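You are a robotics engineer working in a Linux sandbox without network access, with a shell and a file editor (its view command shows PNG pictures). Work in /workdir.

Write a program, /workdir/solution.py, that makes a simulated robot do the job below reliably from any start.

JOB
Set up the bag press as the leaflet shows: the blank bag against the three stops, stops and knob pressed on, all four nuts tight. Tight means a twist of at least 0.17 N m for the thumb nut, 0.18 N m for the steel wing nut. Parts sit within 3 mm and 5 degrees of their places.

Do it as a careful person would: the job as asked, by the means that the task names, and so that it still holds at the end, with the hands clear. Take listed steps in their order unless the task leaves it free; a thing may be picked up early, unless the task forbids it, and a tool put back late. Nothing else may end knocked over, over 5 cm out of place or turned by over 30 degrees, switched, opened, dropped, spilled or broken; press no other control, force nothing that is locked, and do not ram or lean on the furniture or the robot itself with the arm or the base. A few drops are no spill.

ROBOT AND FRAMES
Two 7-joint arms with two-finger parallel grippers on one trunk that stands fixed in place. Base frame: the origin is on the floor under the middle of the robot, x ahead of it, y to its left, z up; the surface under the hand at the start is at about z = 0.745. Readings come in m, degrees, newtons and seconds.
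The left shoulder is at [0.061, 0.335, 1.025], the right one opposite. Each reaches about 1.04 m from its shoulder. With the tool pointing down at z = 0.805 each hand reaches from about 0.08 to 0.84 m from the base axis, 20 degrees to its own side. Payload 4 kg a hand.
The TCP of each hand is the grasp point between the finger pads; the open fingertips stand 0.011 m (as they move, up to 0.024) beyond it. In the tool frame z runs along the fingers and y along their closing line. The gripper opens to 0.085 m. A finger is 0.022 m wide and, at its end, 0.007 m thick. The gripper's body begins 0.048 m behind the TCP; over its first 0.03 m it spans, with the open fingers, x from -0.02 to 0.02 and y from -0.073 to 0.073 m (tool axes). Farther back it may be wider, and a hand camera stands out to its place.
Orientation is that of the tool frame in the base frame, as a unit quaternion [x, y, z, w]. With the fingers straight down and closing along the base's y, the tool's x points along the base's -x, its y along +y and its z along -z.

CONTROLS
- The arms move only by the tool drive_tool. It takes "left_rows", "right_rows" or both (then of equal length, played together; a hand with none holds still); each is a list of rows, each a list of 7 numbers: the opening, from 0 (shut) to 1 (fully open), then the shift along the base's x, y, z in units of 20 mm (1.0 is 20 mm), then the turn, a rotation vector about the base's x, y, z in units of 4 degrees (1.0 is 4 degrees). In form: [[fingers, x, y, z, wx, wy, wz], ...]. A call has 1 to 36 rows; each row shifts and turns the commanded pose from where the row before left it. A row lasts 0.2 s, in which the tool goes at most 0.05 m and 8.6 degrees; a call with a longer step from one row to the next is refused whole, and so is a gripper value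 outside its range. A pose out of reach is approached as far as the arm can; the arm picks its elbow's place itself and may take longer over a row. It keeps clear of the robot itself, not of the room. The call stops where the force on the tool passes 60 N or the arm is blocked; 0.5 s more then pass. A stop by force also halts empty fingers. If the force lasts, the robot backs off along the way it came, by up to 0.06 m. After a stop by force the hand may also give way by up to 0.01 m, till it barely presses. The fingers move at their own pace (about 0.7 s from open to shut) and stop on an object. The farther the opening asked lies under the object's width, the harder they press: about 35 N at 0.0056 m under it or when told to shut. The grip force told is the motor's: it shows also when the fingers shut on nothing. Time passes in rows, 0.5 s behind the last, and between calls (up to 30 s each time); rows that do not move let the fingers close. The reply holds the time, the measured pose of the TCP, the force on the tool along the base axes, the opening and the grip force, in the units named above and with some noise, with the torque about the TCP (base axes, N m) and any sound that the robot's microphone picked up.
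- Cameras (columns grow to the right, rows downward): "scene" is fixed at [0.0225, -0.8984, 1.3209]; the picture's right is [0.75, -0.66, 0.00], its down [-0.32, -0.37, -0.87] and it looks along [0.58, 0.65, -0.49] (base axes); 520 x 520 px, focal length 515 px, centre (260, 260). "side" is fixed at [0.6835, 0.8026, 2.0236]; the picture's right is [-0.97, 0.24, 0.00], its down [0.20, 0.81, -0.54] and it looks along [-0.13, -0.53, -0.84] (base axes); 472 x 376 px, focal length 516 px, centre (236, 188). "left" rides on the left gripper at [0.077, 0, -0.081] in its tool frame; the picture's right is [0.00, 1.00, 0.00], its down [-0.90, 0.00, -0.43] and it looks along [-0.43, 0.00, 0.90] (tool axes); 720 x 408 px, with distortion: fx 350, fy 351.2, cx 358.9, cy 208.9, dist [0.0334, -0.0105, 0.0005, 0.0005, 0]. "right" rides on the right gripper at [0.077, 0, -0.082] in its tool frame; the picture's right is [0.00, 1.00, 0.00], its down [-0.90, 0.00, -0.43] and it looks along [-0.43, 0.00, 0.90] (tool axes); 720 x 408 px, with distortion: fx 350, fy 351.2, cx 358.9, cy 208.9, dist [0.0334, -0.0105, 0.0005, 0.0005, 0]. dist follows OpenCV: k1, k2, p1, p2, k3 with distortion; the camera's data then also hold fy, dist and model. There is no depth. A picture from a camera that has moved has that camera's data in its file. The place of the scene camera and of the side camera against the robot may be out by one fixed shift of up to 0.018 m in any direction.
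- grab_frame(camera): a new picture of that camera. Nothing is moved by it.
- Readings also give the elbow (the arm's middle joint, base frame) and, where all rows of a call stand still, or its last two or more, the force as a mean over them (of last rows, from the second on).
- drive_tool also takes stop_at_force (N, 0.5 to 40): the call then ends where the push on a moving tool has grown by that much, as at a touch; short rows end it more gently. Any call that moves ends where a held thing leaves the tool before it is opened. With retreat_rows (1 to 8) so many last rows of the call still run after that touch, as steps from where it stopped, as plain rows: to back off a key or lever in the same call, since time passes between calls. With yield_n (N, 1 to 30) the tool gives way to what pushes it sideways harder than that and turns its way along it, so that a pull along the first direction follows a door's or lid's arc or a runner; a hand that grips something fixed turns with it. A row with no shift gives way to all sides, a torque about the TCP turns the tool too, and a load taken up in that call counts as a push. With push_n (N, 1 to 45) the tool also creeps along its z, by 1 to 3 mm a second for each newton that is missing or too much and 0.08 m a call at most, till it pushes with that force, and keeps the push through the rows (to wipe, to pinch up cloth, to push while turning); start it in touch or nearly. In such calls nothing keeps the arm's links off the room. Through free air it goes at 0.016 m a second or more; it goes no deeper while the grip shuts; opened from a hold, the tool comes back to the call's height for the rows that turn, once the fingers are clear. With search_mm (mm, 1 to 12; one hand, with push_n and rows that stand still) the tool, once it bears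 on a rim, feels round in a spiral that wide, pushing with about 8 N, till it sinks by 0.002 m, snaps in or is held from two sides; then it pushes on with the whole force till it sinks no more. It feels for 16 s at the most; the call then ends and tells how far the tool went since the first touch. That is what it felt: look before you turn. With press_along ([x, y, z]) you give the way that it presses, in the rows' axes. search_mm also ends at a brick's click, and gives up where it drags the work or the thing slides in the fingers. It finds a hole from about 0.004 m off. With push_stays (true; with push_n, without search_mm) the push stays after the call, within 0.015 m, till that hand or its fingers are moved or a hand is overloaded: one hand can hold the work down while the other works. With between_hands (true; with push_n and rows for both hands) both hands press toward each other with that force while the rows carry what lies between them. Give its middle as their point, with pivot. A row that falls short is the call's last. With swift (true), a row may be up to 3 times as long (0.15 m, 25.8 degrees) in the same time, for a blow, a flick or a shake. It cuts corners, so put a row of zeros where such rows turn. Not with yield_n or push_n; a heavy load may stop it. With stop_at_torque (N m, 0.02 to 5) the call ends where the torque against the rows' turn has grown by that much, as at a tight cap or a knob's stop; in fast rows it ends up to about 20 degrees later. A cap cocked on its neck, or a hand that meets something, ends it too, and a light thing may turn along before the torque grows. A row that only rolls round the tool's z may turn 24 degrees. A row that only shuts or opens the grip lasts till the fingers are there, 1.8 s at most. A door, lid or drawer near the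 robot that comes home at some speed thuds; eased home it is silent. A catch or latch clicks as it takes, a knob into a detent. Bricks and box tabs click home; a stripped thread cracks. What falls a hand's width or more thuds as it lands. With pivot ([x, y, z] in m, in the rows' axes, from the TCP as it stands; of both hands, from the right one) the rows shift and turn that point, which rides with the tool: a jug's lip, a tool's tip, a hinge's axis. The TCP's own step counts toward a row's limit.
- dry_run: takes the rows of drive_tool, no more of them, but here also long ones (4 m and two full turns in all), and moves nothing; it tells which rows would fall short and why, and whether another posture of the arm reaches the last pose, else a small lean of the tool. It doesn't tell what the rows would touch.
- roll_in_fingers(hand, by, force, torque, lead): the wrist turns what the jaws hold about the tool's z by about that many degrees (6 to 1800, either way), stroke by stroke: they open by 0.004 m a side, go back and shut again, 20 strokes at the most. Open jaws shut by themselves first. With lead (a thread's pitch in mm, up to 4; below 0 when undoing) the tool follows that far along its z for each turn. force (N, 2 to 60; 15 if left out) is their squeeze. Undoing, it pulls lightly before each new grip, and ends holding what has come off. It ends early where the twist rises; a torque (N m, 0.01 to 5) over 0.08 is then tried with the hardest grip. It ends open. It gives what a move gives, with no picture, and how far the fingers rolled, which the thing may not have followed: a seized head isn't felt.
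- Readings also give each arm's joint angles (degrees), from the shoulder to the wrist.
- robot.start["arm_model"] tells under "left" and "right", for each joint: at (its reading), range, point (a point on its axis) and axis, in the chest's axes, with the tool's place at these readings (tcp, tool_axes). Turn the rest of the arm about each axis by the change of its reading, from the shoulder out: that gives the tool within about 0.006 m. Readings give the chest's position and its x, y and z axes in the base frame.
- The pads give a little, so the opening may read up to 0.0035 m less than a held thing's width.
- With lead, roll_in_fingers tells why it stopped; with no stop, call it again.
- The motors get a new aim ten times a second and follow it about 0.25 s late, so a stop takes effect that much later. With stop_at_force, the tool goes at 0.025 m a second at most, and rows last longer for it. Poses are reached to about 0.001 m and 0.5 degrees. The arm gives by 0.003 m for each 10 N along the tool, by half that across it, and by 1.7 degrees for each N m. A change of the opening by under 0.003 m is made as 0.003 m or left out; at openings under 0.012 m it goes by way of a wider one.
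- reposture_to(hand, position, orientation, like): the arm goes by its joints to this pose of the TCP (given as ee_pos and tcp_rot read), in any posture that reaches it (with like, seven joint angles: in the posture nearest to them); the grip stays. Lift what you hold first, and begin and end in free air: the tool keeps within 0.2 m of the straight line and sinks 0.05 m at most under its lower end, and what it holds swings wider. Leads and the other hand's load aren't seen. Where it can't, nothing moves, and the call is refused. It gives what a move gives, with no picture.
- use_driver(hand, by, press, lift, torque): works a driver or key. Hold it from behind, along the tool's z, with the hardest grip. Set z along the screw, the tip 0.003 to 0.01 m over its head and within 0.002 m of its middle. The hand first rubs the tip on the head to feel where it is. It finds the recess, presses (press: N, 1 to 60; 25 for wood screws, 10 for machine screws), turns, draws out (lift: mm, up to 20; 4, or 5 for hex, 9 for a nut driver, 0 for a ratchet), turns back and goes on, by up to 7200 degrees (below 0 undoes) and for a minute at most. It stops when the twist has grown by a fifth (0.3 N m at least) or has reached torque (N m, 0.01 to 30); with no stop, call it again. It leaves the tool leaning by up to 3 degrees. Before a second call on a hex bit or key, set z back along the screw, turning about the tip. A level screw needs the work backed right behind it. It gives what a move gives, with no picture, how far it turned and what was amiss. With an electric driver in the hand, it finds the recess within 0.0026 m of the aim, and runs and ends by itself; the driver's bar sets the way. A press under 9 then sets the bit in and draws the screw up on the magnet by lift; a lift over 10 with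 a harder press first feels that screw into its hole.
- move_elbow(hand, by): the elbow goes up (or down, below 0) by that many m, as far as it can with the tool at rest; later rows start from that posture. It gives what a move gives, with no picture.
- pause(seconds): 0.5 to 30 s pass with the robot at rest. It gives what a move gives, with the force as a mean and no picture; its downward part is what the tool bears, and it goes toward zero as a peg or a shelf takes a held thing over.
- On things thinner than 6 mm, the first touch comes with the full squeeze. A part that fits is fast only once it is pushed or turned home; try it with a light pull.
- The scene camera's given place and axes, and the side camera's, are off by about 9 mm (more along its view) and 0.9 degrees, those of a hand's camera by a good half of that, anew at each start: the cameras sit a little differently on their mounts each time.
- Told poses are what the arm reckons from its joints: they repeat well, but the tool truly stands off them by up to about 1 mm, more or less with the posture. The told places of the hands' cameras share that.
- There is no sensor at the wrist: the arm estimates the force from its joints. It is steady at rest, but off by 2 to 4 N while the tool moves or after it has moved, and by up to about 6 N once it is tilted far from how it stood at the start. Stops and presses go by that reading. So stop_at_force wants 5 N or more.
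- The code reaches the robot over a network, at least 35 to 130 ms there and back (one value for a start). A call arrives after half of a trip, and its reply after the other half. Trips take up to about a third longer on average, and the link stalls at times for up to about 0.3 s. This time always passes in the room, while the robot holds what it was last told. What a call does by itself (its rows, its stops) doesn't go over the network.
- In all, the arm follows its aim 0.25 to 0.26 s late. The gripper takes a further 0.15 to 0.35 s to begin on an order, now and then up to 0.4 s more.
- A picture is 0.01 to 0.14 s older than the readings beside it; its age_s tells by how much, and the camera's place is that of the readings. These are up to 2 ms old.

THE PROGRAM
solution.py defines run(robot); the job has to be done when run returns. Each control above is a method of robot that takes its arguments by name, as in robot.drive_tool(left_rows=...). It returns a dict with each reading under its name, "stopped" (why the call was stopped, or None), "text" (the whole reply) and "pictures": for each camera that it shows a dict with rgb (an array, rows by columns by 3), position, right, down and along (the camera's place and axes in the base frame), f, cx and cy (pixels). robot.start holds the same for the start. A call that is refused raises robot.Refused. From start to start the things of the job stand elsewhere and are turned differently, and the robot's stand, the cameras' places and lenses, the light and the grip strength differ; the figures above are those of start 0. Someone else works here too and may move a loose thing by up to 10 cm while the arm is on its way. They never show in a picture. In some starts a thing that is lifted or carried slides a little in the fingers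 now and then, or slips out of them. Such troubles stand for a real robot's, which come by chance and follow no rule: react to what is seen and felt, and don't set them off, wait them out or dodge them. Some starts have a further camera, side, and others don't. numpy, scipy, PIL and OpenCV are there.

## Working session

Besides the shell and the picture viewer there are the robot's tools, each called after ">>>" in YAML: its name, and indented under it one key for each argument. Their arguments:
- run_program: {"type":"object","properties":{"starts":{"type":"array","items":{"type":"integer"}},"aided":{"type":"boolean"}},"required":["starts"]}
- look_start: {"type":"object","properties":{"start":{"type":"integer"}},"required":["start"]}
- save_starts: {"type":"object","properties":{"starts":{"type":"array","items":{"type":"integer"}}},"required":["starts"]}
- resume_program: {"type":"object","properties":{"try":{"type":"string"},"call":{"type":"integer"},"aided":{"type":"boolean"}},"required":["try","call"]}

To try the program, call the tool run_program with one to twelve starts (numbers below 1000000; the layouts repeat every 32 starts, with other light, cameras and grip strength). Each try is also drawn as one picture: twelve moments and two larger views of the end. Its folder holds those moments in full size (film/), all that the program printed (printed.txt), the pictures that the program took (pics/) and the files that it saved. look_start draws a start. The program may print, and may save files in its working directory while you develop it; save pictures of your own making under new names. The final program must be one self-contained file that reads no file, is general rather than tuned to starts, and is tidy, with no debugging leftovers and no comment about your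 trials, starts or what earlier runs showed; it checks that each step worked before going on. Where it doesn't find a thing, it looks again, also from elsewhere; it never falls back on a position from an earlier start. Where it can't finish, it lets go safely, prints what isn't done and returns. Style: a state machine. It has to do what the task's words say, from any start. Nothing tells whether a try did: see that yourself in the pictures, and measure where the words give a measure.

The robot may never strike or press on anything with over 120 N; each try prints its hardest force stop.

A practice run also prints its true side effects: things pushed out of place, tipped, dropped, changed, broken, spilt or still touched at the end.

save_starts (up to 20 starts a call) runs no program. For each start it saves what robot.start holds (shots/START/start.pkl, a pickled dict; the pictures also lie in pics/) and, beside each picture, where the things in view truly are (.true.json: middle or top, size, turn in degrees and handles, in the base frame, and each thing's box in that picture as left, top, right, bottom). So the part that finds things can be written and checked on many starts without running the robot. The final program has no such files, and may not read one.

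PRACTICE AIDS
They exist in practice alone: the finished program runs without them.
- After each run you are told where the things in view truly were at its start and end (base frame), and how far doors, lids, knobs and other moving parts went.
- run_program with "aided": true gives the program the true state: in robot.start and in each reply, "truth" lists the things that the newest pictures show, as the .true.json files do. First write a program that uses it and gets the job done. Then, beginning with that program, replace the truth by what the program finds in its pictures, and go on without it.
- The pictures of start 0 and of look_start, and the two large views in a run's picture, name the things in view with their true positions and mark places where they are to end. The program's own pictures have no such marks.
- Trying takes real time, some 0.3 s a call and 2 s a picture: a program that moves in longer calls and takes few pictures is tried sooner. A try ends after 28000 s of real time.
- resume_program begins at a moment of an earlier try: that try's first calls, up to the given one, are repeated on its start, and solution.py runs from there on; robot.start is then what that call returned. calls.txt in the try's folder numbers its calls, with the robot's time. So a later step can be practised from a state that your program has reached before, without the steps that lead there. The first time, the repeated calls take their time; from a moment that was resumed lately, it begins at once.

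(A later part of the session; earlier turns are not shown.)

```bash
cd /workdir && cat src/h_job.py
```

```text
# ---------------------------------------------------------------- the job

# Places to look at (mm, plate's frame), each with the yaw of the hand.
SURVEY = {"left": [(-330, -60, -90), (-330, 90, 0), (-330, -70, 0), (-330, 230, 90), (-350, 270, 0), (-330, -40, 90),
                   (-110, 30, 45), (-60, 230, 150)],
          "right": [(360, -80, -90), (380, 200, -90), (380, 210, 0), (380, 30, 0), (380, -120, 0), (360, -50, 90),
                    (20, 0, -45), (150, 230, -150)]}
PINS_OF = {PLATE: PLATE_PINS, BAR: BAR_PINS, SCREEN: SCREEN_PINS}
BAG_EDGE = -59.2 * MM
THREAD_PITCH = 1 * MM
MOST_TROUBLES, MOST_ROUNDS = 8, 14


class Trouble(Exception):
    """Something did not go as planned."""


class Step:
    """One part to be fitted: its place on its base, and how far above that place it first meets the base (mm).

    A part that has to be pressed or screwed home stays perched above its place till then.
    """

    def __init__(self, kind, base, spot, entry, perch=0.0, yaw=0.0):
        self.kind, self.base, self.spot = kind, base, placed(*np.multiply(spot, MM), yaw)
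        self.entry, self.perch = entry * MM, perch * MM
        self.troubles = self.rounds = self.stagings = self.searches = 0

    def covers(self, points, margin):
        """Which of these points of the base lie under the part in its place, or within the margin round it."""
        points, corners = self.spot.inv(points)[..., :2], self.kind.shape.corners[:, :2]
        return ((points > corners.min(0) - margin) & (points < corners.max(0) + margin)).all(-1)

    def pins(self):
        """The shape of the base's pins at the part's place, or None."""
        pins = [pin for pin in PINS_OF[self.base] if self.covers(pin.mean(0) * MM, 0.018)]
        return Shape(pins, step=0.7) if pins and self.kind is not BAG else None


def leaflet_steps():
    return ([Step(STOP, PLATE, (*xy, 0), 9, 3) for xy in STOP_PINS]
            + [Step(REST, PLATE, (*xy, 0), 14) for xy in REST_PLACES]
            + [Step(BLOCK, PLATE, (*xy, 0), 40) for xy in HINGE_STUDS]
            + [Step(BAR, PLATE, (0, 96.7, 0), 21)]
            + [Step(KEEPER, PLATE, (*xy, 21), 19) for xy in HINGE_STUDS]
            + [Step(THUMB_NUT, PLATE, (*xy, 30), 10, 6.5) for xy in HINGE_STUDS]
            + [Step(BAG, PLATE, (19, -1.7, 0), 18), Step(SCREEN, BAR, (0, -96.2, 3), 19)]
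            + [Step(JAW, BAR, (*xy, 23), 21) for xy in BAR_STUDS]
            + [Step(WING_NUT, BAR, (*xy, 31.3), 12.7, 9, 90) for xy in BAR_STUDS]
            + [Step(KNOB, SCREEN, (0, -85, 20), 9, 3), Step(SQUEEGEE, PLATE, (0, SLOT_Y, 0), 18)])


class Job:
    """The state machine.  A state is a method that returns the next state, or raises Trouble."""

    def __init__(self, robot):
        self.robot, self.world, self.steps = robot, World(), leaflet_steps()
        self.arms = [Arm(robot, side) for side in ("left", "right")]
        self.arm = self.thing = self.obstacle = self.transfer = self.target = self.lost_at = None
        self.holding = self.plate_in_doubt = False

    def run(self, state):
        while state:
            try:
                state = state()
            except (Trouble, self.robot.Refused) as trouble:
                print(f"{self.step.kind.name}: {trouble}")
                self.step.troubles += 1
                state = None if state == self.give_up else self.recover if self.step.troubles < MOST_TROUBLES else self.give_up

    @property
    def step(self):
        return self.steps[0]

    @property
    def goal(self):
        return self.world.one(self.step.base).pose @ self.step.spot

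    def favouring(self, arm, by):
        return {other: by * (other is not arm) for other in self.arms}

    def nearest_arm(self, place):
        return min(self.arms, key=lambda arm: np.linalg.norm(arm.shoulder - place))

    # ------------------------------------------------------------ moving and looking

    def use(self, arm):
        """Makes this the working arm, with the other one out of its way."""
        if self.arm not in (None, arm):
            self.park()
        self.arm = arm

    def park(self):
        self.go(Pose(self.arm.shoulder + 0.29 * X + 0.21 * self.arm.outward + 0.03 * Z, DOWN))

    def go(self, pose, opening=None):
        """Takes the hand, and what it holds, through free air to the pose."""
        arm, load = self.arm, self.thing if self.holding else None
        if opening is not None:
            arm.asked_opening = opening
        for attempt in range(3):
            way = route(self.world, arm, pose, load)
            if way and arm.move(*way, pace=0.028 if load else 0.045) and distance(arm.aim, arm.pose) < 6 * MM:
                arm.trim()
                arm.raise_elbow()
                return
            log("go failed", bool(way), arm.reply["stopped"], pose.p - arm.pose.p)  #DEV
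            arm.take_pose_as_aim()
            self.check_hold()
            arm.raise_elbow()
            if attempt or not way:
                retreat = Pose(arm.shoulder + (0.36, 0, 0.09), tool_rotation(arm.yaw))
                arm.move(*route(self.world, arm, retreat, load) or [arm.aim.raised(0.05)])
                arm.unwind()
        raise Trouble("the arm found no way")

    def descend(self, above, below, force, pace):
        """Goes straight down from one pose to the other; tells whether it met nothing on the way."""
        return self.arm.move(above, below, pace=pace, stop_at_force=force)

    def check_hold(self):
        if self.holding and self.arm.opening < self.transfer.width - 5 * MM:
            held = self.arm.pose @ self.thing.in_hand
            lowest = held(self.thing.shape.corners)[:, 2].min()
            self.thing.pose, self.holding = held.raised(self.world.ground(held.p[None], self.thing)[0] - lowest), False
            raise Trouble("it slipped out of the fingers")

    def look_at(self, place, span, yaw=None, *but, along=Z):
        """Two views of the place, from a little apart."""
        arm, pose = self.arm, viewpoint(self.world, self.arm, place, span, yaw, *but, along=along)
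        if not pose:
            raise Trouble("there is no view of it")
        self.go(pose, FULL_OPENING)
        views = [arm.look()]
        others = [pose.shifted(side * 0.05 * pose.R[:, 1]) for side in (1, -1)]
        other = min(others, key=lambda it: arm.strain(it.p, it.R) - 99 * self.world.clearance(hand_boxes(FULL_OPENING), it))
        self.go(other if arm.strain(other.p, other.R) < np.inf else pose.raised(0.03))
        return views + [arm.look()]

    def tour(self, arm, spots, span):
        """Pictures of these spots; those that the arm cannot get to see are left out."""
        pictures = []
        for x, y, yaw in spots:
            target = self.world.plate.pose((x * MM, y * MM, 0.06 if abs(yaw) == 150 else -PLATE_THICKNESS))
            pose = viewpoint(self.world, arm, target, span, yaw)
            if pose:
                self.use(arm)
                self.go(pose, FULL_OPENING)
                pictures.append(arm.picture())
        return pictures

    def sight_base(self, views):
        """Where these views put the step's place; that cancels the errors of the arm and its camera."""
        base = self.world.one(self.step.base)
        views = self.world.dress(views, base, *self.world.all(PINS))
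        pose = fit(views, base.shape, base.pose, (1.5, 1.5, 0.02, 0.01, 0.01, 0.1), (4, 3, 2))
        score, pins = edge_score(views, base.shape, pose), self.step.pins
        log("base", ((pose @ self.step.spot).p - self.goal.p) / MM, score)  #DEV
        show("base", views[0], (base.shape, pose))  #DEV
        if pins:
            starts = [pose.shifted((x * MM, y * MM, 0)) for x, y in itertools.product((-3, -1.5, 0, 1.5, 3), repeat=2)]
            pose = max((fit(views, pins, start, (1, 1, 0.02, 0.01, 0.01, 0.01), (2, 2)) for start in starts),
                       key=lambda it: edge_score(views, pins, it))
            score = edge_score(views, pins, pose)
            log("pins", ((pose @ self.step.spot).p - self.goal.p) / MM, score)  #DEV
            show("pins", views[0], (pins, pose))  #DEV
        if score < 0.38 - 0.04 * self.step.troubles:
            self.plate_in_doubt = True
            raise Trouble(f"the {base.kind.name} is not where it was seen")
        return pose @ self.step.spot

    def sight_in_place(self, views):
        """Tells whether these views show the part at the step's place or perched over it; if so, its pose is set."""
        thing, step = self.thing, self.step
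        views = self.world.dress(views, thing)
        starts = [self.goal @ placed(z=rise, yaw=yaw) for rise in {0, step.perch}
                  for yaw in (range(0, 180, 12) if step.kind is WING_NUT else [0])]
        fits = [fit(views, thing.shape, start, (2, 2, 2, 1.5, 1.5, 5), (8, 6, 4, 3, 2, 2)) for start in starts]
        seen = best(Thing(thing.kind, pose, edge_score(views, thing.shape, pose)) for pose in fits)
        log("in place", (seen.place - self.goal(thing.shape.centre)) / MM, rotation_vector(seen.pose.R @ self.goal.R.T), seen.rating)  #DEV
        show("check", views[0], (thing.shape, seen.pose))  #DEV
        if seen.rating < 0.45 or not self.at_place(seen):
            return False
        thing.pose = seen.pose
        return True

    # ------------------------------------------------------------ states: finding things

    def find_plate(self):
        """Looks from where the hands start, from their easy postures, and then from ever higher up."""
        views = [arm.view(self.robot.start["pictures"][arm.side]) for arm in self.arms]
        for rise in (0, 0.06, 0.12):
            for arm in self.arms:
                arm.move(arm.aim.shifted(rise * (Z - arm.outward))) if rise else arm.unwind()
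                views.append(arm.look())
            for view in views:
                view.grey = colour_cast(view.smooth[view.open_area > 0][::50])
            self.world.spot_plate(views)
            if self.world.plate:
                return self.survey
        return self.give_up

    def survey(self):
        """Tours the bench with both cameras, calibrates them on those pictures, and finds all the things."""
        world, views = self.world, []
        for arm in self.arms:
            pictures = self.tour(arm, SURVEY[arm.side], 0.28)
            if not calibrate(arm, pictures):
                raise Trouble(f"the {arm.side} camera does not make out its fingers")
            bench = world.plate.pose(np.random.default_rng(0).uniform((0.26, -0.18, -0.018), (0.46, 0.37, -0.018), (300, 3)) * (-arm.outward[1], 1, 1))
            own = [arm.view(picture) for picture in pictures]
            arm.grey = colour_cast(np.vstack([view.sample(view.project(bench)[None])[0][view.sees(bench)] for view in own]))
            views += [arm.view(picture) for picture in pictures]
        world.spot_fixtures(views)
        world.spot_loose_things(views, LOOSE_KINDS)
        log_world(world)  #DEV
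        return self.choose

    def choose(self):
        """Picks the part for the leaflet's next step."""
        world = self.world
        world.hunches = [hunch for hunch in world.hunches if any(map(world.missing, hunch[1]))]
        if not self.steps:
            return self.finish
        if self.plate_in_doubt:
            return self.track_plate
        if world.hunches:
            return self.follow_hunch
        if not world.loose(self.step.kind):
            return self.search
        self.step.rounds += 1
        self.thing = min(world.loose(self.step.kind), key=lambda thing: (
            not self.at_place(thing), not self.in_the_way(thing), thing.troubles, thing is not self.thing,
            thing.pose.tilt + 50 * np.linalg.norm(thing.place - self.goal.p)))
        if self.obstacle in world.things:
            self.thing = self.obstacle
        elif not self.in_the_way(self.thing):
            self.thing = next(filter(self.in_the_way, world.loose(*SMALL_KINDS)), self.thing)
        return self.inspect if self.step.rounds <= MOST_ROUNDS else self.give_up

    def in_the_way(self, thing):
        """Whether the thing lies at, under or next to the step's place."""
        return self.step.covers((self.world.one(self.step.base).pose.inv @ thing.pose)(thing.shape.points), 8 * MM).any()

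    def at_place(self, thing):
        """Whether the thing sits at the step's place, or perches over it."""
        if thing.kind is not self.step.kind:
            return False
        apart = thing.place - self.goal(thing.shape.centre)
        if thing.kind is BAG:
            return thing.pose.tilt < 20 and np.linalg.norm(apart) < 0.06
        turned = min(np.linalg.norm(rotation_vector((thing.pose @ same).R @ self.goal.R.T)) for same in thing.kind.same)
        return (np.linalg.norm(apart[:2]) < 4.5 * MM and -3 * MM < apart[2] < self.step.perch + 3 * MM
                and (thing.pose.tilt < 9 if self.step.perch else turned < 5))

    def follow_hunch(self):
        """Takes a close look at the likeliest of the patches that were unclear from afar."""
        self.world.hunches.sort(key=lambda hunch: hunch[0])
        _, kinds, place = self.world.hunches.pop()
        if viewpoint(self.world, self.nearest_arm(place), place, 0.17):
            self.use(self.nearest_arm(place))
            seen = self.world.spot_at(self.look_at(place, 0.17), kinds, place)
            log("hunch", place, seen and (seen.kind.name, seen.rating))  #DEV
        return self.choose

    def search(self):
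        """Looks for the missing part: round where it was last, else over the whole bench, from new sides each time."""
        step, views = self.step, []
        if self.lost_at is not None:
            x, y, _ = self.world.plate.pose.inv(self.lost_at) / MM
            tours = {self.nearest_arm(self.lost_at): [(x, y - 50, 0), (x, y + 50, 0), (x - 50, y, 90), (x + 50, y, -90)]}
            self.lost_at = None
        elif step.searches < 3:
            step.searches += 1
            tours = {arm: [(x * -arm.outward[1], y, (-45, 45, 110)[step.searches - 1] * arm.outward[1])
                           for x, y in ((100, -160), (300, -130), (470, -130), (470, 60), (300, 60), (470, 260), (300, 260), (100, 60))]
                     for arm in self.arms}
        else:
            return self.give_up
        for arm, spots in tours.items():
            views += [arm.view(picture) for picture in self.tour(arm, spots, 0.26)]
        self.world.spot_loose_things(views, [step.kind])
        self.world.spot_loose_things(views, [step.kind] * (not self.world.loose(step.kind)), True)
        log_world(self.world)  #DEV
        return self.choose

    def next_transfer(self, arms):
        world, thing, step, goal = self.world, self.thing, self.step, self.goal
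        if step.kind is BAG:
            goal = goal @ Pose((4 * MM, BAG_EDGE + 8 * MM, 59 * MM), turn(X, 90))
        if thing.kind is not step.kind or thing is self.obstacle:
            transfer = plan_moving_aside(world, arms, thing)
< truncated lines 296-360 >
...      log("gripped", arm.opening, transfer.width, (arm.pose.inv @ tool).p / MM)  #DEV
        if transfer.rough:
            transfer.width = max(arm.opening, 8 * MM)
        if abs(arm.opening - transfer.width + MM) > 3.5 * MM:
            raise Trouble("the fingers did not shut on it")
        thing.in_hand = Pose((arm.pose.inv @ tool).p * (1, 0, 1)) @ transfer.hold.inv
        self.holding = True
        arm.move(arm.aim.raised(0.045), pace=0.012)
        self.check_hold()
        return self.carry

    def sight_held(self, view):
        """Finds how the part sits in the fingers: as it was taken, unless the picture clearly shows that it slid."""
        thing = self.thing
        expected, axes = view.hand @ thing.in_hand, view.hand.R
        pose = fit([view], thing.shape, expected, (1, 0.05, 0.02, 0.02, 0.1, 0.02), (5, 3, 2, 2), axes)
        starts = [expected.turned(turn(axes[:, 1], angle), view.hand.p).shifted(-drop * Z) for angle in (-8, 0, 8) for drop in (0, 4 * MM)]
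        slid = max((fit([view], thing.shape, start, (5, 0.05, 5, 0.05, 10, 0.05), (10, 6, 4, 3, 2, 2), axes) for start in starts),
                   key=lambda it: edge_score([view], thing.shape, it))
        scores = [edge_score([view], thing.shape, it) for it in (pose, slid)]
        log("held", *[(axes.T @ (it(thing.shape.centre) - expected(thing.shape.centre)) / MM, axes.T @ rotation_vector(it.R @ expected.R.T)) for it in (pose, slid)], scores)  #DEV
        clearly = scores[1] > scores[0] + 0.1 + 0.2 * ramp(distance(slid, pose), 4 * MM, 1.5 * MM)
        thing.in_hand = view.hand.inv @ (slid if clearly else pose)
        show("held", view, (thing.shape, view.hand @ thing.in_hand))  #DEV
        if max(scores) < 0.25:
            raise Trouble("it has twisted in the fingers")

    def carry(self):
        """Brings the part near its target, and looks at both."""
        arm, thing, transfer, step = self.arm, self.thing, self.transfer, self.step
        self.target = transfer.goal
        above = (self.target @ thing.in_hand.inv).raised(0.018 + step.entry * transfer.final)
        blind = thing.kind in (BAG, SCREEN) or not transfer.final
        base = self.world.one(step.base)
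        self.go(above if blind else hover_pose(self.world, arm, thing, above, base.pose((step.pins or base.shape).points)))
        self.check_hold()
        if thing.kind is BAG:
            return self.lay_bag
        view = arm.look()
        if not transfer.rough:
            self.sight_held(view)
        if not transfer.final:
            step.stagings += 1
            return self.set_down
        thing.pose = view.hand @ thing.in_hand
        if not blind:
            self.target = self.sight_base([view]) @ self.goal.inv @ self.target
        return self.seat

    def set_down(self):
        """Lowers the part onto the mat, for a new grip or for the other hand."""
        tool = self.target @ self.thing.in_hand.inv
        self.go(tool.raised(0.015))
        self.check_hold()
        self.arm.move(tool.raised(-0.5 * MM), pace=0.004, stop_at_force=10)
        log("set down", (self.arm.pose.p - tool.p) / MM, self.arm.reply["stopped"])  #DEV
        self.release()
        self.obstacle = None
        return self.choose

    def seat(self):
        """Lowers the part onto its pins or into its place; where it bears on a rim, it feels for the way in."""
        arm, step, tool = self.arm, self.step, self.target @ self.thing.in_hand.inv
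        above = tool.raised(step.entry + 0.01)
        self.go(above)
        self.check_hold()
        arm.move(above)
        for attempt in range(5):
            height = arm.pose.p[2] - tool.p[2]
            if attempt == 0 or height > step.entry + 3 * MM:
                arm.move(tool.raised(-0.006), pace=0.0025, stop_at_force=7)
            else:
                arm.feel_down(12)
            log("seat", (arm.pose.p - tool.p) / MM, rotation_vector(arm.pose.R @ tool.R.T), arm.force, (arm.reply["stopped"] or "")[:50])  #DEV
            self.check_hold()
            if arm.pose.p[2] - tool.p[2] < step.perch + 1.5 * MM:
                self.release()
                return self.fasten
        raise Trouble("it does not go down")

    def release(self):
        arm = self.arm
        self.thing.pose, self.holding = arm.pose @ self.thing.in_hand, False
        arm.set_opening(self.transfer.last_opening)
        if not arm.move(arm.aim.shifted(0.04 * way_out(arm.aim)), pace=0.015):
            arm.take_pose_as_aim()

    def lay_bag(self):
        """Stands the bag just behind the front stops, and lowers it onto its back with the far finger."""
        arm, bag = self.arm, self.thing
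        tool, foot = self.target @ bag.in_hand.inv, self.target((0, -57.5 * MM, 0))
        across = self.goal.R[:, 0]
        leaning = tool.turned(turn(across, -10), foot)
        arm.move(tool, leaning, pace=0.006, swing=3)
        snap("bag0", arm)  #DEV
        self.holding = False
        arm.set_opening(0.022)
        snap("bag1", arm)  #DEV
        top = self.target((0, 57.5 * MM, 0))
        tips = leaning((0, 0, fingertip(0.022) - 0.014))
        along = (tips - top) @ across * across
        arc = [Pose(foot + turn(across, -angle) @ (top - foot) + along - 0.011 * self.goal.R[:, 1] - (fingertip(0.022) - 0.014) * tool.R[:, 2], tool.R)
               for angle in range(20, 61, 5)]
        arm.move(*arc, pace=0.008, swing=3)
        snap("bag2", arm)  #DEV
        arm.move(arm.aim.shifted(0.02 * self.goal.R[:, 1]), arm.aim.shifted(0.025 * self.goal.R[:, 1] + 0.04 * Z), pace=0.006)
        bag.pose = self.goal.shifted(4 * MM * across)
        return self.align_bag

    # ------------------------------------------------------------ states: making a part fast

    def fasten(self):
        return {STOP: self.press, KNOB: self.press, THUMB_NUT: self.screw_thumb_nut, WING_NUT: self.screw_wing_nut,
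                BAG: self.align_bag}.get(self.step.kind, self.check)

    def press(self):
        """Presses the part home with the shut fingertips, listening for its snap."""
        thing = self.thing
        top = np.r_[thing.pose.p[:2], self.goal(thing.shape.corners)[:, 2].max()]
        stance = fingertip_stance(self.world, self.favouring(self.arm, 1), top, thing)
        if not stance:
            raise Trouble("no hand can press it")
        arm, pose = stance
        self.use(arm)
        self.go(pose.raised(0.015), 0)
        self.descend(pose.raised(0.014), pose.raised(-0.045), 40, 0.003)
        snapped, left = "snap" in arm.reply["text"], arm.pose.p[2] - pose.p[2]
        log("pressed", (arm.pose.p - pose.p) / MM, arm.force, snapped)  #DEV
        arm.move(pose.raised(0.03))
        if abs(left) > (3 if snapped else 1.2) * MM:
            raise Trouble("it is not home")
        thing.pose = Pose(np.r_[thing.pose.p[:2], self.goal.p[2]], self.goal.R)
        return self.check

    def begin_strokes(self, height, opening, carried):
        """Strokes round the nut as it will sit in the end, and how far above that it is now."""
        nut = self.thing
        rise = np.clip(nut.pose.p[2] - self.goal.p[2], 0, self.step.perch)
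        nut.pose = placed(*nut.pose.p[:2], self.goal.p[2], nut.pose.yaw)
        strokes = plan_strokes(self.world, self.favouring(self.arm, 1), nut, height, opening, carried)
        if not strokes:
            raise Trouble("no hand can turn it")
        log("strokes", strokes.arm.side, strokes.lean, strokes.first, strokes.last, rise / MM)  #DEV
        self.use(strokes.arm)
        return strokes, rise

    def screw_thumb_nut(self):
        """Turns the nut with the hardest grip, stroke by stroke, till the fingers slip on it."""
        strokes, rise = self.begin_strokes(6.5 * MM, 0.034, True)
        arm, first, last, tight = self.arm, strokes.first, strokes.last, 0
        self.go(strokes.at(first, rise + 0.03), 0.034)
        if not self.descend(strokes.at(first, rise + 0.028), strokes.at(first, rise), 12, 0.005):
            raise Trouble("the fingers met something on their way down")
        while rise > -5 * THREAD_PITCH:
            arm.set_opening(0.015)
            if abs(arm.opening - 0.023) > 3 * MM:
                raise Trouble("the fingers did not shut on it")
            strokes.sweep(first, last, max(rise, 0))
            log("stroke", rise / MM, (arm.pose.p - arm.aim.p) / MM, arm.force, arm.torque)  #DEV
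            twist = arm.let_go(0.034)
            log("   twist", twist)  #DEV
            tight += twist > 0.17
            if tight == 2:
                arm.move(arm.aim.raised(0.04), pace=0.015)
                return self.check
            rise -= (first - last) / 360 * THREAD_PITCH
            strokes.sweep(last, first, max(rise, 0))
        raise Trouble("it does not get tight")

    def screw_wing_nut(self):
        """Drives the wings round between the nearly shut fingers, half a turn a time, till the twist rises."""
        strokes, rise = self.begin_strokes(10 * MM, 0.047, False)
        arm, wings, last = self.arm, self.thing.pose.yaw, strokes.last + 15

        def entry():
            return strokes.first - (strokes.first - wings) % 180

        yaw = entry()
        self.go(strokes.at(yaw, rise + 0.035), 0.03)
        if not self.descend(strokes.at(yaw, rise + 0.033), strokes.at(yaw, rise), 12, 0.005):
            raise Trouble("the fingers met something on their way down")
        while rise > -5 * THREAD_PITCH:
            arm.set_opening(0.02)
            if arm.opening > 0.026:
                raise Trouble("the wings lie across the fingers")
            through = strokes.sweep(yaw, last, max(rise, 0), rise < 2.3 * MM, stop_at_torque=0.4)
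            log("stroke", rise / MM, yaw, arm.yaw, (arm.pose.p - arm.aim.p) / MM, arm.force, arm.torque, (arm.reply["stopped"] or "")[:60])  #DEV
            for _ in range(0 if through else 5):
                if arm.torque[2] < 0.42:
                    arm.move(strokes.at(arm.yaw - 3, max(rise, 0)))
                    log("   on", arm.torque[2], arm.opening)  #DEV
            rise -= max(yaw - arm.yaw - 35, 0) / 360 * THREAD_PITCH
            wings, twist = arm.yaw + 35, arm.let_go(0.047)
            log("   twist", twist)  #DEV
            if twist > 0.26:
                arm.move(arm.aim.raised(0.04), pace=0.015)
                self.thing.pose = placed(*self.thing.pose.p, wings)
                return self.check
            strokes.sweep(arm.yaw, entry(), max(rise, 0))
            yaw = entry()
        raise Trouble("it does not get tight")

    def align_bag(self):
        """Slides the bag against the three stops under a fingertip."""
        bag = self.thing
        for _ in range(6):
            views = self.look_at(self.goal.p, 0.3, 0, bag)
            goal = self.sight_base(views)
            starts = [bag.pose.shifted(shift) for shift in lathe([(0, 0), (0.01, 0)], sides=4)[3:]]
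            seen = best(self.world.without(bag).sight(views, BAG, start, (8, 8, 0.05, 0.02, 0.02, 4)) for start in starts)
            bag.pose, off = seen.pose, goal.inv @ seen.pose
            log("bag", off.p / MM, off.yaw, seen.rating)  #DEV
            show("bag", views[0], (bag.shape, bag.pose))  #DEV
            if seen.rating < DOUBTFUL:
                raise Trouble("it does not lie flat on the plate")
            if np.linalg.norm(off.p[:2]) < 1.2 * MM and abs(off.yaw) < 0.5:
                snap("bagdone", self.arm)  #DEV
                return self.next_step
            reach = (goal.p - bag.pose.p) * (1, 1, 0) + goal.R @ (-4 * MM, -4 * MM, 0)
            stance = fingertip_stance(self.world, self.favouring(self.arm, 1), bag.pose((0, -0.02, MM)), bag, reach=reach)
            if not stance:
                raise Trouble("no hand can slide it")
            arm, pose = stance
            self.use(arm)
            self.go(pose.raised(0.015), 0)
            arm.move(pose.raised(-3.5 * MM), pace=0.004)
            log("touch", (arm.pose.p - pose.p) / MM, arm.force)  #DEV
            arm.move(arm.aim.shifted(reach), pace=0.002)
            log("dragged", reach / MM, arm.force)  #DEV
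            arm.move(arm.aim.raised(0.03))
            bag.pose = goal
        raise Trouble("it does not come to lie against the stops")

    # ------------------------------------------------------------ states: checking, recovering, ending

    def check(self):
        """Looks whether the part sits at its place; if not, it finds out how else the part lies."""
        thing = self.thing
        views = self.look_at(thing.place, 0.15 + thing.shape.radius, None, thing)
        if not self.sight_in_place(views):
            self.lost_at = None if self.world.spot_again(views, thing) else thing.place
            raise Trouble("it does not sit at its place")
        upright = turn(Z, thing.pose.yaw) if thing.kind in (BAR, SCREEN, WING_NUT) else self.goal.R
        thing.pose = Pose(np.r_[thing.pose.p[:2], self.goal.p[2]], upright)
        return self.next_step

    def next_step(self):
        self.plate_in_doubt = np.linalg.norm(self.thing.pose.p - self.goal.p) > 2.5 * MM
        if self.step.base is PLATE and self.step.kind is not BAR:
            self.thing.pose = self.goal
        self.thing.seated, self.obstacle = True, None
        self.steps.pop(0)
        return self.choose

    def track_plate(self):
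        """Looks whether the plate has been shifted."""
        self.plate_in_doubt = False
        self.world.track_plate(self.look_at(self.world.plate.pose.p, 0.36, None, *self.world.all(BAG, SCREEN)))
        return self.choose

    def recover(self):
        """Frees the hand, setting down what it holds, so that the step can begin anew."""
        arm, thing = self.arm, self.thing
        if not self.world.all(PINS):
            return self.survey if self.world.plate else self.find_plate
        if thing:
            thing.troubles += 1
        self.plate_in_doubt |= self.step.troubles % 3 == 2
        arm.take_pose_as_aim()
        if self.holding:
            arm.move(arm.aim.raised(0.05), pace=0.015)
            self.check_hold()
            self.target = plan_putting_aside(self.world, arm, thing)
            if self.target:
                return self.set_down
            return self.give_up
        if self.world.clearance(hand_boxes(arm.opening), arm.pose) < 0.01:
            arm.set_opening(min(arm.opening + 2 * PLAY, FULL_OPENING))
            arm.move(arm.aim.raised(0.04), pace=0.015)
        return self.choose

    def give_up(self):
        """Lets go of what is held where it touches down, and tells what is not done."""
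        print("Not done:", ", ".join(step.kind.name for step in self.steps))
        if self.holding:
            self.arm.move(self.arm.aim.raised(MAT_LEVEL - self.arm.aim.p[2]), pace=0.005, stop_at_force=8)
            self.release()
        if self.arm:
            self.park()

    def finish(self):
        self.park()
        print("The bag press is set up.")


def run(robot):
    job = Job(robot)
    job.run(job.find_plate)
```

```bash
cd /workdir && sed -n 290,365p src/h_job.py
```

```text
    def next_transfer(self, arms):
        world, thing, step, goal = self.world, self.thing, self.step, self.goal
        if step.kind is BAG:
            goal = goal @ Pose((4 * MM, BAG_EDGE + 8 * MM, 59 * MM), turn(X, 90))
        if thing.kind is not step.kind or thing is self.obstacle:
            transfer = plan_moving_aside(world, arms, thing)
        elif thing.kind is WING_NUT and abs(thing.pose.R[2, 1]) > 0.6:
            transfer = plan_righting(world, arms, thing)
        else:
            transfer = plan_transfer(world, arms, thing, goal, step.entry, 3 * (1 + step.stagings))
        return transfer or plan_rough_transfer(world, arms, thing)

    def inspect(self):
        """Takes a close look at the part, with the hand that is to pick it up."""
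        thing, yaw = self.thing, None
        transfer = None if self.at_place(thing) else self.next_transfer(self.favouring(self.arm, 0.3))
        if transfer and thing.kind in SMALL_KINDS:
            yaw = yaw_and_lean((transfer.start @ transfer.take).R)[0]
        self.use(transfer.arm if transfer else self.nearest_arm(thing.place))
        views = self.look_at(thing.place, 0.15 + thing.shape.radius, yaw, thing, along=thing.telling_line)
        if thing.kind is self.step.kind and self.in_the_way(thing) and self.sight_in_place(views):
            return self.fasten
        place, line = thing.place, thing.telling_line
        there = self.world.spot_again(views, thing)
        log("inspect", thing.kind.name, there and ((thing.place - place) / MM, thing.pose.p, thing.pose.yaw, thing.pose.tilt, thing.rating))  #DEV
        show("inspect", views[0], (thing.shape, thing.pose))  #DEV
        if not there:
            self.lost_at = place
            raise Trouble("it is not where it was seen")
        if self.at_place(thing):
            return self.fasten
        return self.plan if np.linalg.norm(thing.place - place) < 0.03 and abs(thing.telling_line @ line) > 0.8 else self.choose

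    def plan(self):
        """Plans the part's next transfer; if no hand gets at it, its nearest neighbour is to be moved first."""
        thing = self.thing
        self.transfer = self.next_transfer(self.favouring(self.arm, 2))
        if not self.transfer:
            self.obstacle = self.world.nearest_obstacle(thing)
            raise Trouble(f"no hand can take the {thing.kind.name}")
        log_transfer(self.transfer)  #DEV
        self.use(self.transfer.arm)
        return self.sight_bar if thing.kind is SCREEN and self.transfer.final else self.grasp

    def sight_bar(self):
        """The screen will hide the bar from the hand that carries it, so that hand looks at the bar first."""
        transfer, bar = self.transfer, self.world.one(BAR)
        views = self.look_at(bar.place, 0.2, yaw_and_lean((transfer.goal @ transfer.hold).R)[0])
        transfer.goal = self.sight_base(views) @ self.goal.inv @ transfer.goal
        return self.grasp

    # ------------------------------------------------------------ states: moving a part

    def grasp(self):
        """Makes sure from just above that the part is still there, takes it and lifts it."""
        arm, thing, transfer = self.arm, self.thing, self.transfer
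        tool = transfer.start @ transfer.take
        back = way_out(tool)
        self.go(tool.shifted(0.035 * back), transfer.first_opening)
        views = self.world.dress([arm.look()], thing)
        seen = fit(views, thing.shape, transfer.start, (2, 2, 0.02, 0.02, 0.02, 1), (6, 4, 3, 2))
        log("pregrasp", (seen(thing.shape.centre) - thing.place) / MM, rotation_vector(seen.R @ transfer.start.R.T), edge_support(views, thing.shape, seen), edge_score(views, thing.shape, seen))  #DEV
        show("pregrasp", views[0], (thing.shape, seen))  #DEV
        if thing.kind is not BAG:
            if edge_score(views, thing.shape, seen) < 0.35:
                raise Trouble("it has been moved")
            tool = seen @ transfer.take
        if not (arm.move(tool.shifted(0.03 * back)) and arm.move(tool, pace=0.005, stop_at_force=12)):
            raise Trouble("the fingers met something on their way down")
        arm.set_opening(0 if transfer.rough else max(0, transfer.width - 8 * MM))
        log("gripped", arm.opening, transfer.width, (arm.pose.inv @ tool).p / MM)  #DEV
        if transfer.rough:
            transfer.width = max(arm.opening, 8 * MM)
        if abs(arm.opening - transfer.width + MM) > 3.5 * MM:
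            raise Trouble("the fingers did not shut on it")
        thing.in_hand = Pose((arm.pose.inv @ tool).p * (1, 0, 1)) @ transfer.hold.inv
```

```bash
cd /workdir && cat src/g_plan.py
```

```text
# ---------------------------------------------------------------- planning ways and looks

SIGHT = np.array([-np.sin(np.radians(19)), 0, np.cos(np.radians(19))])


def route(world, arm, goal, load=None):
    """Waypoints from the arm's aim to the goal that keep the hand and its load clear of everything, or None."""
    hand = hand_boxes(max(arm.opening, arm.asked_opening), min(arm.opening, arm.asked_opening))

    def clearance(pose):
        if load is None:
            return world.clearance(hand, pose)
        return min(world.clearance(hand, pose, load), world.clearance(load.shape.boxes, pose @ load.in_hand, load))

    def above(pose, z, back):
        p = np.r_[pose.p[:2] + back * unit(arm.shoulder + 0.3 * X - pose.p)[:2], max(z, pose.p[2])]
        return Pose(p, pose.R)

    start = arm.aim
    ends = [(end.p, clearance(end)) for end in (start, goal)]
    enough = min(0.018, 0.005 + 0.08 * distance(start, goal))
    ways = [[goal]] + [[above(start, z, back), above(goal, z, back), goal]
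                       for z in (0.84, 0.87, 0.91, 0.96, 1.02, 1.08) for back in (0, 0.06, 0.15)]
    for way in ways:
        poses = [pose for pose, _ in arm.course(way, 0.015, 6)]
        spans = arm.posture(np.array([pose.p for pose in poses]), np.array([pose.R for pose in poses]))[0]
        if 0.25 < spans.min() and spans.max() < 0.73 and all(
                clearance(pose) >= min(enough, *(gap - MM + 0.2 * np.linalg.norm(pose.p - p) for p, gap in ends)) for pose in poses):
            return way
    return None


def viewpoint(world, arm, target, span, yaw=None, *but, along=Z):
    """A pose of the tool from which its camera sees the target, or None: about this far off, with this yaw, along this line."""
    options = []
    for new_yaw, tip, more in itertools.product(range(-180, 180, 15), (-20, -10, 0, 10, 20), (0, 0.04, 0.1)):
        for away in (0, 12, 24, 36):
            outward = np.cross(unit((target - arm.shoulder) * (1, 1, 0)), Z)
            R = turn(outward, away) @ turn(Z, new_yaw) @ turn(Y, -tip) @ DOWN
            turned = abs(wrap(new_yaw - (arm.yaw if yaw is None else yaw))) / (150 if yaw is None else 20)
            options.append((target - R @ (CAMERA_PLACE + (span + more) * SIGHT), R, turned + abs(tip) / 30 + away / 15 + more / 0.04))
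    p, R, cost = map(np.array, zip(*options))
    cost += arm.strain(p, R) + 5 * ramp(np.abs(R @ SIGHT @ along), 0.6, 0.25)
    around = target + box(-12, 12, -12, 12, 0, 5) * MM
    for i in np.argsort(cost)[:min(400, np.isfinite(cost).sum())]:
        pose = Pose(p[i], R[i])
        if world.clearance(hand_boxes(FULL_OPENING), pose, enough=0.03) >= 0.025 and not any(
                thing.shape.hides(thing.pose.inv(around), thing.pose.inv(pose(CAMERA_PLACE))).any()
                for thing in world.others(*but) if thing.shape.radius > 0.05 and thing.shape.gaps(thing.pose.inv([target]))[0] > 0.02):
            return pose
    return None


# ---------------------------------------------------------------- planning grasps

PLAY = 5 * MM
HOVER = 0.05
# Ways to open the fingers round a thing, the roomiest first: play on each side, shift along the closing line, and a cost.
GAPES = [(PLAY, 0, 0), (3 * MM, 0, 0.7), (3.5 * MM, 2 * MM, 1.5), (3.5 * MM, -2 * MM, 1.5)]


def footing(kind, grasps, pose, level, easy_lean):
    """By grasp and by the thing's symmetry: what the tool's lean costs; infinite where the hand would meet this level."""
    p, R = grasps.at([pose @ same for same in kind.same])
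    lean = np.degrees(np.arccos(np.clip(-R[..., 2, 2], -1, 1)))
    cost = np.where((lean < 2.6 * easy_lean) & (np.abs(R[..., 2, 1]) < 0.5), (lean / easy_lean) ** 2, np.inf)
    for width in np.unique(grasps.width):
        chosen = np.isfinite(cost) & (grasps.width == width)[:, None]
        heights = p[chosen][:, 2:] + R[chosen][:, 2] @ box_corners(hand_boxes(width + 2 * PLAY, width)).T - level
        cost[chosen] += np.where((heights[:, :48].min(1) > 1.4 * MM) & (heights[:, 48:].min(1) > 8 * MM), 0, np.inf)
    return cost


def way_out(tool):
    """The direction nearest to upward in which the fingers can leave what lies between them."""
    return unit(Z - tool.R[:, 1] * tool.R[2, 1])


def roomiest_gape(world, tool, width, *but):
    """How the fingers can open at this pose and leave it: (play, shift, cost), with an infinite cost if they cannot."""
    for play, shift, cost in GAPES:
        boxes, pose = hand_boxes(width + 2 * play, width), tool.shifted(shift * tool.R[:, 1])
        body = world.clearance(boxes[6:], pose, *but) - 4 * MM
        if body < -2 * MM:
            break
        gap = min(body, world.clearance(boxes[:6], pose, *but))
        if gap > 0.7 * MM:
            gap = min(gap, *(world.clearance(boxes, pose.shifted(rise * way_out(pose)), *but) for rise in (0.012, 0.03)))
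        if gap > 0.7 * MM:
            return play, shift, cost + ramp(gap, 4 * MM, MM)
    return 0.0, 0.0, np.inf


def steadiness(kind, resting):
    """How steadily the thing stands like this: the width of its foot against its height."""
    corners = resting(kind.shape.corners)
    foot = corners[corners[:, 2] < 0.3 * MM, :2]
    return min(np.ptp(foot @ turn(Z, yaw)[:2, 0]) for yaw in range(0, 180, 10)) / corners[:, 2].max()


class End:
    """One end of a transfer: what each grasp costs an arm with the thing at this pose."""

    def __init__(self, world, arm, thing, grasps, pose, cost, rise=HOVER):
        self.world, self.arm, self.thing, self.grasps = world, arm, thing, grasps
        self.poses = [pose @ same for same in thing.kind.same]
        self.cost, self.gapes = cost.copy(), {}
        rows, columns = np.nonzero(np.isfinite(cost))
        rotations = np.array([pose.R for pose in self.poses])[columns]
        p = np.array([pose.p for pose in self.poses])[columns] + np.einsum("nij,nj->ni", rotations, grasps.p[rows])
        R = rotations @ grasps.R[rows]
        self.cost[rows, columns] += np.maximum(arm.strain(p, R), arm.strain(p + rise * Z, R))

    def best(self, grasp):
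        """The thing's pose that suits the grasp best, with the fingers' play and shift there."""
        column = self.cost[grasp].argmin()
        return self.poses[column], *self.gapes[grasp, column]

    def check(self, grasp):
        """Charges the grasp for how near the hand comes to other things; tells whether that was known already."""
        column = self.cost[grasp].argmin()
        if (grasp, column) in self.gapes:
            return True
        tool = self.poses[column] @ self.grasps[grasp]
        *self.gapes[grasp, column], cost = roomiest_gape(self.world, tool, self.grasps.width[grasp], self.thing)
        self.cost[grasp, column] += cost
        return False


@dataclasses.dataclass
class Transfer:
    """How an arm takes a thing from one pose to another; `take` and `hold` are the tool's poses in the thing's frame."""
    arm: Arm
    start: Pose
    goal: Pose
    take: Pose
    hold: Pose
    width: float
    first_opening: float
    last_opening: float
    cost: float
    final: bool = True
    rough: bool = False


def grasp_costs(start, goal):
    return start.grasps.cost + start.cost.min(1) + goal.cost.min(1)


def cheapest_transfer(start, goal, limit=np.inf):
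    """The cheapest transfer between two ends of one arm, or None if there is none under the limit."""
    while True:
        total = grasp_costs(start, goal)
        grasp = total.argmin()
        if total[grasp] >= limit:
            return None
        if start.check(grasp) and goal.check(grasp):
            (first, play, shift), (last, last_play, last_shift) = start.best(grasp), goal.best(grasp)
            width = goal.grasps.width[grasp]
            return Transfer(start.arm, first, last, start.grasps[grasp] @ Pose(shift * Y), goal.grasps[grasp], width,
                            start.grasps.width[grasp] + 2 * play, width + 2 * (last_play - abs(last_shift)), total[grasp])


def turns_of(kind, resting, step):
    """The resting in all its distinct turns about the upright."""
    period = 360 // sum(angle_between(same.R @ resting.R[2], resting.R[2]) < 1 for same in kind.same)
    return [placed(yaw=yaw) @ resting for yaw in range(0, period, step)]


def detours(kind, footings, goal_footing, toll):
    """For each resting, about what it costs to reach the goal from it by setting the thing down at least once more."""
    def between(a, b):
        return (kind.holds.cost + a.min(1) + b.min(1)).min()

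    hops = np.array([[between(a, b) for b in footings] for a in footings]) + toll + 1
    onward = np.array([between(a, goal_footing) for a in footings])
    for _ in range(2):
        onward = np.minimum(onward, (hops + onward).min(1))
    return (hops + onward).min(1)


def plan_transfer(world, arms, thing, goal, entry, toll):
    """The next transfer on the thing's cheapest way to the goal; every setting down on the way costs the toll."""
    kind = thing.kind
    start_footing = footing(kind, kind.takes, thing.pose, thing.pose(thing.shape.corners)[:, 2].min(), 30)
    goal_footing = footing(kind, kind.holds, goal, PLATE_LEVEL, 15)
    starts = [End(world, arm, thing, kind.takes, thing.pose, start_footing + bias) for arm, bias in arms.items()]
    goals = [End(world, arm, thing, kind.holds, goal, goal_footing, entry + 0.02) for arm in arms]
    chosen, least = None, 21 + 3 * toll
    for start, end in zip(starts, goals):
        transfer = cheapest_transfer(start, end, least)
        if transfer:
            chosen, least = transfer, transfer.cost
    if least < toll + 1 or kind is BAG:
        return chosen

    footings = [footing(kind, kind.holds, resting, 0, 30) + 1.5 * ramp(steadiness(kind, resting), 0.3, 0.05) for resting in kind.restings]
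    rest_costs, options = detours(kind, footings, goal_footing, toll), []
    wishes = [thing.place, (0.5, 0)] + [arm.easy_spot for arm in arms]
    for spot, (resting, stand, detour) in itertools.product(world.free_spots(thing, wishes), zip(kind.restings, footings, rest_costs)):
        if np.isfinite(start_footing.min(1) + stand.min(1)).any():
            for way in turns_of(kind, resting, 30):
                stages = [End(world, arm, thing, kind.holds, way.shifted(spot), stand) for arm in arms]
                onward = min(detour, *(grasp_costs(stage, end).min() for stage, end in zip(stages, goals)))
                options += [(grasp_costs(start, stage).min() + toll + onward, onward, start, stage, stages, detour)
                            for start, stage in zip(starts, stages)]
    for bound, onward, start, stage, stages, detour in sorted(options, key=lambda option: option[0])[:150]:
        if bound >= least - 0.2:
            break
        if world.has_room(thing, stage.poses[0]):
            transfer = cheapest_transfer(start, stage, least - toll - onward)
            if transfer:
                limit = min(detour, least - toll - transfer.cost)
                nexts = [cheapest_transfer(a, b, limit) for a, b in zip(stages, goals)]
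                total = transfer.cost + toll + min([detour] + [onward.cost for onward in nexts if onward])
                if total < least:
                    chosen, least, transfer.final = transfer, total, False
    return chosen


def plan_moving_aside(world, arms, thing):
    """A transfer that sets the thing down on a free spot, lying as it does now; or None."""
    kind, resting, transfers = thing.kind, nearest_resting(thing.kind, thing.pose)[0], []
    start_footing = footing(kind, kind.takes, thing.pose, thing.pose(thing.shape.corners)[:, 2].min(), 30)
    stand = footing(kind, kind.holds, resting, 0, 30)
    for arm, bias in arms.items():
        start = End(world, arm, thing, kind.takes, thing.pose, start_footing + bias)
        spot = world.free_spots(thing, [arm.easy_spot], MAT_LEVEL)[0]
        transfers += [cheapest_transfer(start, End(world, arm, thing, kind.holds, way.shifted(spot), stand), 12)
                      for way in turns_of(kind, resting, 30) if world.has_room(thing, way.shifted(spot))]
    return min((dataclasses.replace(transfer, final=False) for transfer in transfers if transfer), key=lambda it: it.cost, default=None)


def rough_grips(thing):
    """All level closing lines across the thing, whatever its faces: (cost, the tool's pose, the width)."""
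    points = thing.pose(thing.shape.points)
    low, high = points[:, 2].min(), points[:, 2].max()
    for yaw, lean, share, ahead in itertools.product(range(0, 360, 15), range(-45, 46, 15), (0.15, 0.35, 0.6), (-12, -6, 0, 6, 12)):
        R = turn(Z, yaw) @ turn(Y, lean) @ DOWN
        tips = np.r_[(thing.place + ahead * MM * turn(Z, yaw)[:, 0])[:2], low + share * (high - low) + 6 * MM * abs(R[2, 0])]
        local = (points - tips) @ R
        across = local[(np.abs(local[:, 0]) < 11 * MM) & (local[:, 2] < -MM), 1]
        if len(across) > 5 and np.ptp(across) < 0.07:
            width = np.ptp(across)
            tool = Pose(tips + R @ (0, across.min() + width / 2, -fingertip(width)), R)
            yield abs(ahead) / 6 + 3 * share + abs(lean) / 30 + width / 0.02, tool, width


def plan_rough_transfer(world, arms, thing):
    """For a thing that no proper grasp reaches: a transfer that carries it, as it lies, to a freer spot; or None."""
    options = [(cost + bias + arm.strain(np.array([tool.p, tool.p + HOVER * Z]), np.array([tool.R] * 2)).max(), arm, tool, width)
               for cost, tool, width in rough_grips(thing) for arm, bias in arms.items()]
    foot = np.r_[thing.place[:2], thing.pose(thing.shape.corners)[:, 2].min()]
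    spots = {arm: world.free_spots(thing, [arm.easy_spot], MAT_LEVEL)[0] for arm in arms}
    for cost, arm, tool, width in sorted((option for option in options if option[0] < np.inf), key=lambda option: option[0]):
        if box_gaps(tool.inv(thing.pose(thing.shape.points)), hand_boxes(width + 2 * PLAY)).min() > 2 * MM:
            play, shift, extra = roomiest_gape(world, tool, width, thing)
            yaws = (0, 45, -45, 90, -90) if np.linalg.norm(spots[arm] - foot) > 0.04 else (60, -60, 120, -120)
            for yaw in yaws * bool(extra < np.inf):
                goal, hold = thing.pose.turned(turn(Z, yaw), foot).shifted(spots[arm] - foot), thing.pose.inv @ tool
                put = goal @ hold
                if arm.strain(put.p, put.R) < 2 and roomiest_gape(world, put, width, thing)[0] == PLAY:
                    return Transfer(arm, thing.pose, goal, hold @ Pose(shift * Y), hold, width, width + 2 * play, width + 2 * PLAY,
                                    cost + extra, False, True)
    return None


def plan_righting(world, arms, nut):
    """For a wing nut that lies flat: a transfer by its wing tips that stands it up, or nearly so; or None.

    The wing tips lie so low that the fingers have to brush the ground with their corners.
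    """
    tips = nut.pose(np.array([(-19.7, 0, 18), (19.7, 0, 18)]) * MM)
    width, floor = np.linalg.norm((tips[1] - tips[0])[:2]), world.ground(tips).max()
    across = unit((tips[1] - tips[0]) * (1, 1, 0))
    ahead = np.cross(Z, across) * np.sign(np.cross(Z, across) @ nut.pose.R[:, 2])
    options = []
    for arm, bias in arms.items():
        spots = world.free_spots(nut, [nut.place, arm.easy_spot], MAT_LEVEL)
        for lean, short, spot, yaw in itertools.product(range(0, 50, 5), (0, 7, 14), spots, range(-150, 181, 30)):
            R = turn(Z, heading(ahead)) @ turn(Y, lean) @ DOWN
            corner = np.r_[tips.mean(0)[:2], floor + 4.3 * MM] + 6.35 * MM * ramp(lean, 30, 0) * ahead
            tool, swing = Pose(corner - R @ (6.35 * MM, 0, fingertip(width) - 4.65 * MM), R), nut.pose.tilt - short
            if swing - lean < 66:
                goal = Pose(R=turn(Z, yaw) @ turn(np.cross(ahead, Z), swing) @ nut.pose.R)
                goal = goal.shifted(spot - goal(nut.shape.corners)[:, 2].min() * Z)
                put = goal @ nut.pose.inv @ tool
                options.append((bias + (lean / 30) ** 2 + (short / 12) ** 2 + ((swing - lean) / 55) ** 4 + abs(yaw) / 180
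                                + np.linalg.norm(spot - nut.place) / 0.3 + arm.strain(tool.p, tool.R) + arm.strain(put.p, put.R),
                                arm, tool, goal))
    for cost, arm, tool, goal in sorted((option for option in options if option[0] < np.inf), key=lambda option: option[0])[:300]:
        (play, shift, extra), hold = roomiest_gape(world, tool.raised(3.5 * MM), width, nut), nut.pose.inv @ tool
        if extra < np.inf and roomiest_gape(world, goal @ hold, width, nut)[0] == PLAY:
            return Transfer(arm, nut.pose, goal, hold @ Pose(shift * Y), hold, width, width + 2 * play, width + 2 * PLAY, cost + extra, False)
    return None


def plan_putting_aside(world, arm, thing):
    """A pose in which the arm can set down the thing as it now holds it, or None."""
    options = []
    hand = hand_boxes(arm.opening + 2 * PLAY, arm.opening)
    for spot, resting, same, yaw in itertools.product(world.free_spots(thing, [thing.place, arm.easy_spot]),
                                                      thing.kind.restings, thing.kind.same, range(0, 360, 30)):
        pose = placed(*spot, yaw) @ resting @ same
        tool = pose @ thing.in_hand.inv
        lean = angle_between(tool.R[:, 2], -Z)
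        if lean < 70:
            options.append((lean / 20 + np.linalg.norm(spot - thing.place) / 0.2 + arm.strain(tool.p, tool.R), pose))
    for cost, pose in sorted(options, key=lambda option: option[0]):
        if np.isfinite(cost) and world.has_room(thing, pose) and world.clearance(hand, pose @ thing.in_hand.inv, thing) > 0.3 * MM:
            return pose
    return None


# ---------------------------------------------------------------- planning presses and strokes

def fingertip_stance(world, arms, point, *but, reach=np.zeros(3)):
    """An arm and a pose at which its shut fingertips bear on the point from above and can go on by `reach`, or None."""
    options = []
    for (arm, bias), yaw, lean in itertools.product(arms.items(), range(0, 360, 15), (0, 12, -12, 22, -22, 32, -32, 42, -42)):
        R = turn(Z, yaw) @ turn(Y, lean) @ DOWN
        corner = np.array([6.35 * MM * np.sign(-R[2, 0]) * (lean != 0), 0, fingertip(0) - 4.65 * MM])
        p = point + 4.65 * MM * Z - R @ corner
        strain = arm.strain(np.array([p, p + reach, p + 0.03 * Z]), np.array([R] * 3)).max()
        options.append((bias + strain + (lean / 22) ** 2 + abs(wrap(yaw - arm.yaw)) / 360, arm, Pose(p, R)))
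    for cost, arm, pose in sorted(options, key=lambda option: option[0]):
        if np.isfinite(cost) and all(world.clearance(hand_boxes(0), pose.shifted(shift + 4 * MM * Z), *but) > 3 * MM
                                     for shift in (0 * reach, reach)):
            return arm, pose
    return None


def hover_pose(world, arm, thing, tool, landmarks):
    """A pose near this one of the tool from which its camera sees most of the landmarks past the held thing."""
    ahead = unit(tool.R[:, 0] * (1, 1, 0))
    hand, options = hand_boxes(arm.opening), [(0.0, tool)]
    for (back, aside), rise in itertools.product(((0.05, 0), (0.03, 0), (0, 0), (0.02, 0.07), (0.02, -0.07), (-0.04, 0.05), (-0.04, -0.05)),
                                                 (0, 0.03, 0.07)):
        pose = tool.shifted(-back * ahead + aside * np.cross(Z, ahead) + rise * Z)
        held, eye = pose @ thing.in_hand, pose(CAMERA_PLACE)
        if arm.strain(pose.p, pose.R) < np.inf and min(world.clearance(hand, pose, thing), world.clearance(thing.shape.boxes, held, thing)) > 0.01:
            sight = pose.inv(landmarks) - CAMERA_PLACE
            shown = (np.abs(np.degrees(np.arctan2(-sight[:, 0], sight[:, 2])) - 25) < 27) & (np.abs(sight[:, 1]) < 0.9 * sight[:, 2])
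            for shape, at in ((thing.shape, held), (finger_shape(round(arm.opening / MM)), pose)):
                shown &= ~shape.hides(at.inv(landmarks), at.inv(eye), 3 * MM)
            options.append(((shown * unit(eye - landmarks)[:, 2] / np.linalg.norm(sight, axis=1)).sum(), pose))
    return max(options, key=lambda option: option[0])[1]


class Strokes:
    """The tool's poses round a nut, by their yaw; the lean either turns with the nut or stays toward the shoulder."""

    def __init__(self, world, arm, nut, height, opening, lean, carried):
        self.arm, self.lean, self.carried = arm, lean, carried
        self.tips, self.reach = nut.pose.p + height * Z, fingertip(0.022)
        self.outward = unit((nut.pose.p - arm.shoulder) * (1, 1, 0))
        yaws = heading(self.outward) + np.arange(-160, 161, 10)
        poses = [self.at(yaw) for yaw in yaws]
        free = [arm.strain(pose.p, pose.R) < 2.6 and abs(arm.winding(pose, yaw)) < 166
                and world.clearance(hand_boxes(opening), pose, nut) > 2 * MM for pose, yaw in zip(poses, yaws)]
        runs = [[yaw for _, yaw in run] for ok, run in itertools.groupby(zip(free, yaws), key=lambda pair: pair[0]) if ok]
        run = max(runs, key=len, default=[0])
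        self.last, self.first = run[0], run[-1]

    def at(self, yaw, rise=0.0):
        if self.carried:
            R = turn(Z, yaw) @ turn(Y, self.lean) @ DOWN
        else:
            R = turn(np.cross(self.outward, Z), self.lean) @ turn(Z, yaw) @ DOWN
        return Pose(self.tips + rise * Z - self.reach * R[:, 2], R)

    def sweep(self, start, end, rise, gently=False, **options):
        """Turns the tool from one yaw to another."""
        step = 8 if gently or self.carried and self.lean else 20
        yaws = np.linspace(start, end, 2 + int(abs(end - start) / step))
        self.arm.move(self.at(start, rise)) if distance(self.arm.aim, self.at(start, rise)) > 0.2 * MM else None
        return self.arm.move(*[self.at(yaw, rise) for yaw in yaws[1:]], swing=step + 0.3, **options)


def plan_strokes(world, arms, nut, height, opening, carried):
    """The widest and least leaning strokes that an arm can make round the nut, or None."""
    leans = (0, -10, -16, -22, -28, 22) if carried else (0, 4, 8, 12, 16)
    enough = 60 if carried else 230
    options = []
    for (arm, bias), lean in itertools.product(arms.items(), leans):
        strokes = Strokes(world, arm, nut, height, opening, lean, carried)
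        if strokes.first - strokes.last >= enough:
            options.append((bias + abs(lean) / 6 + 300 / (strokes.first - strokes.last), strokes))
    return min(options, key=lambda option: option[0], default=(0, None))[1]
```

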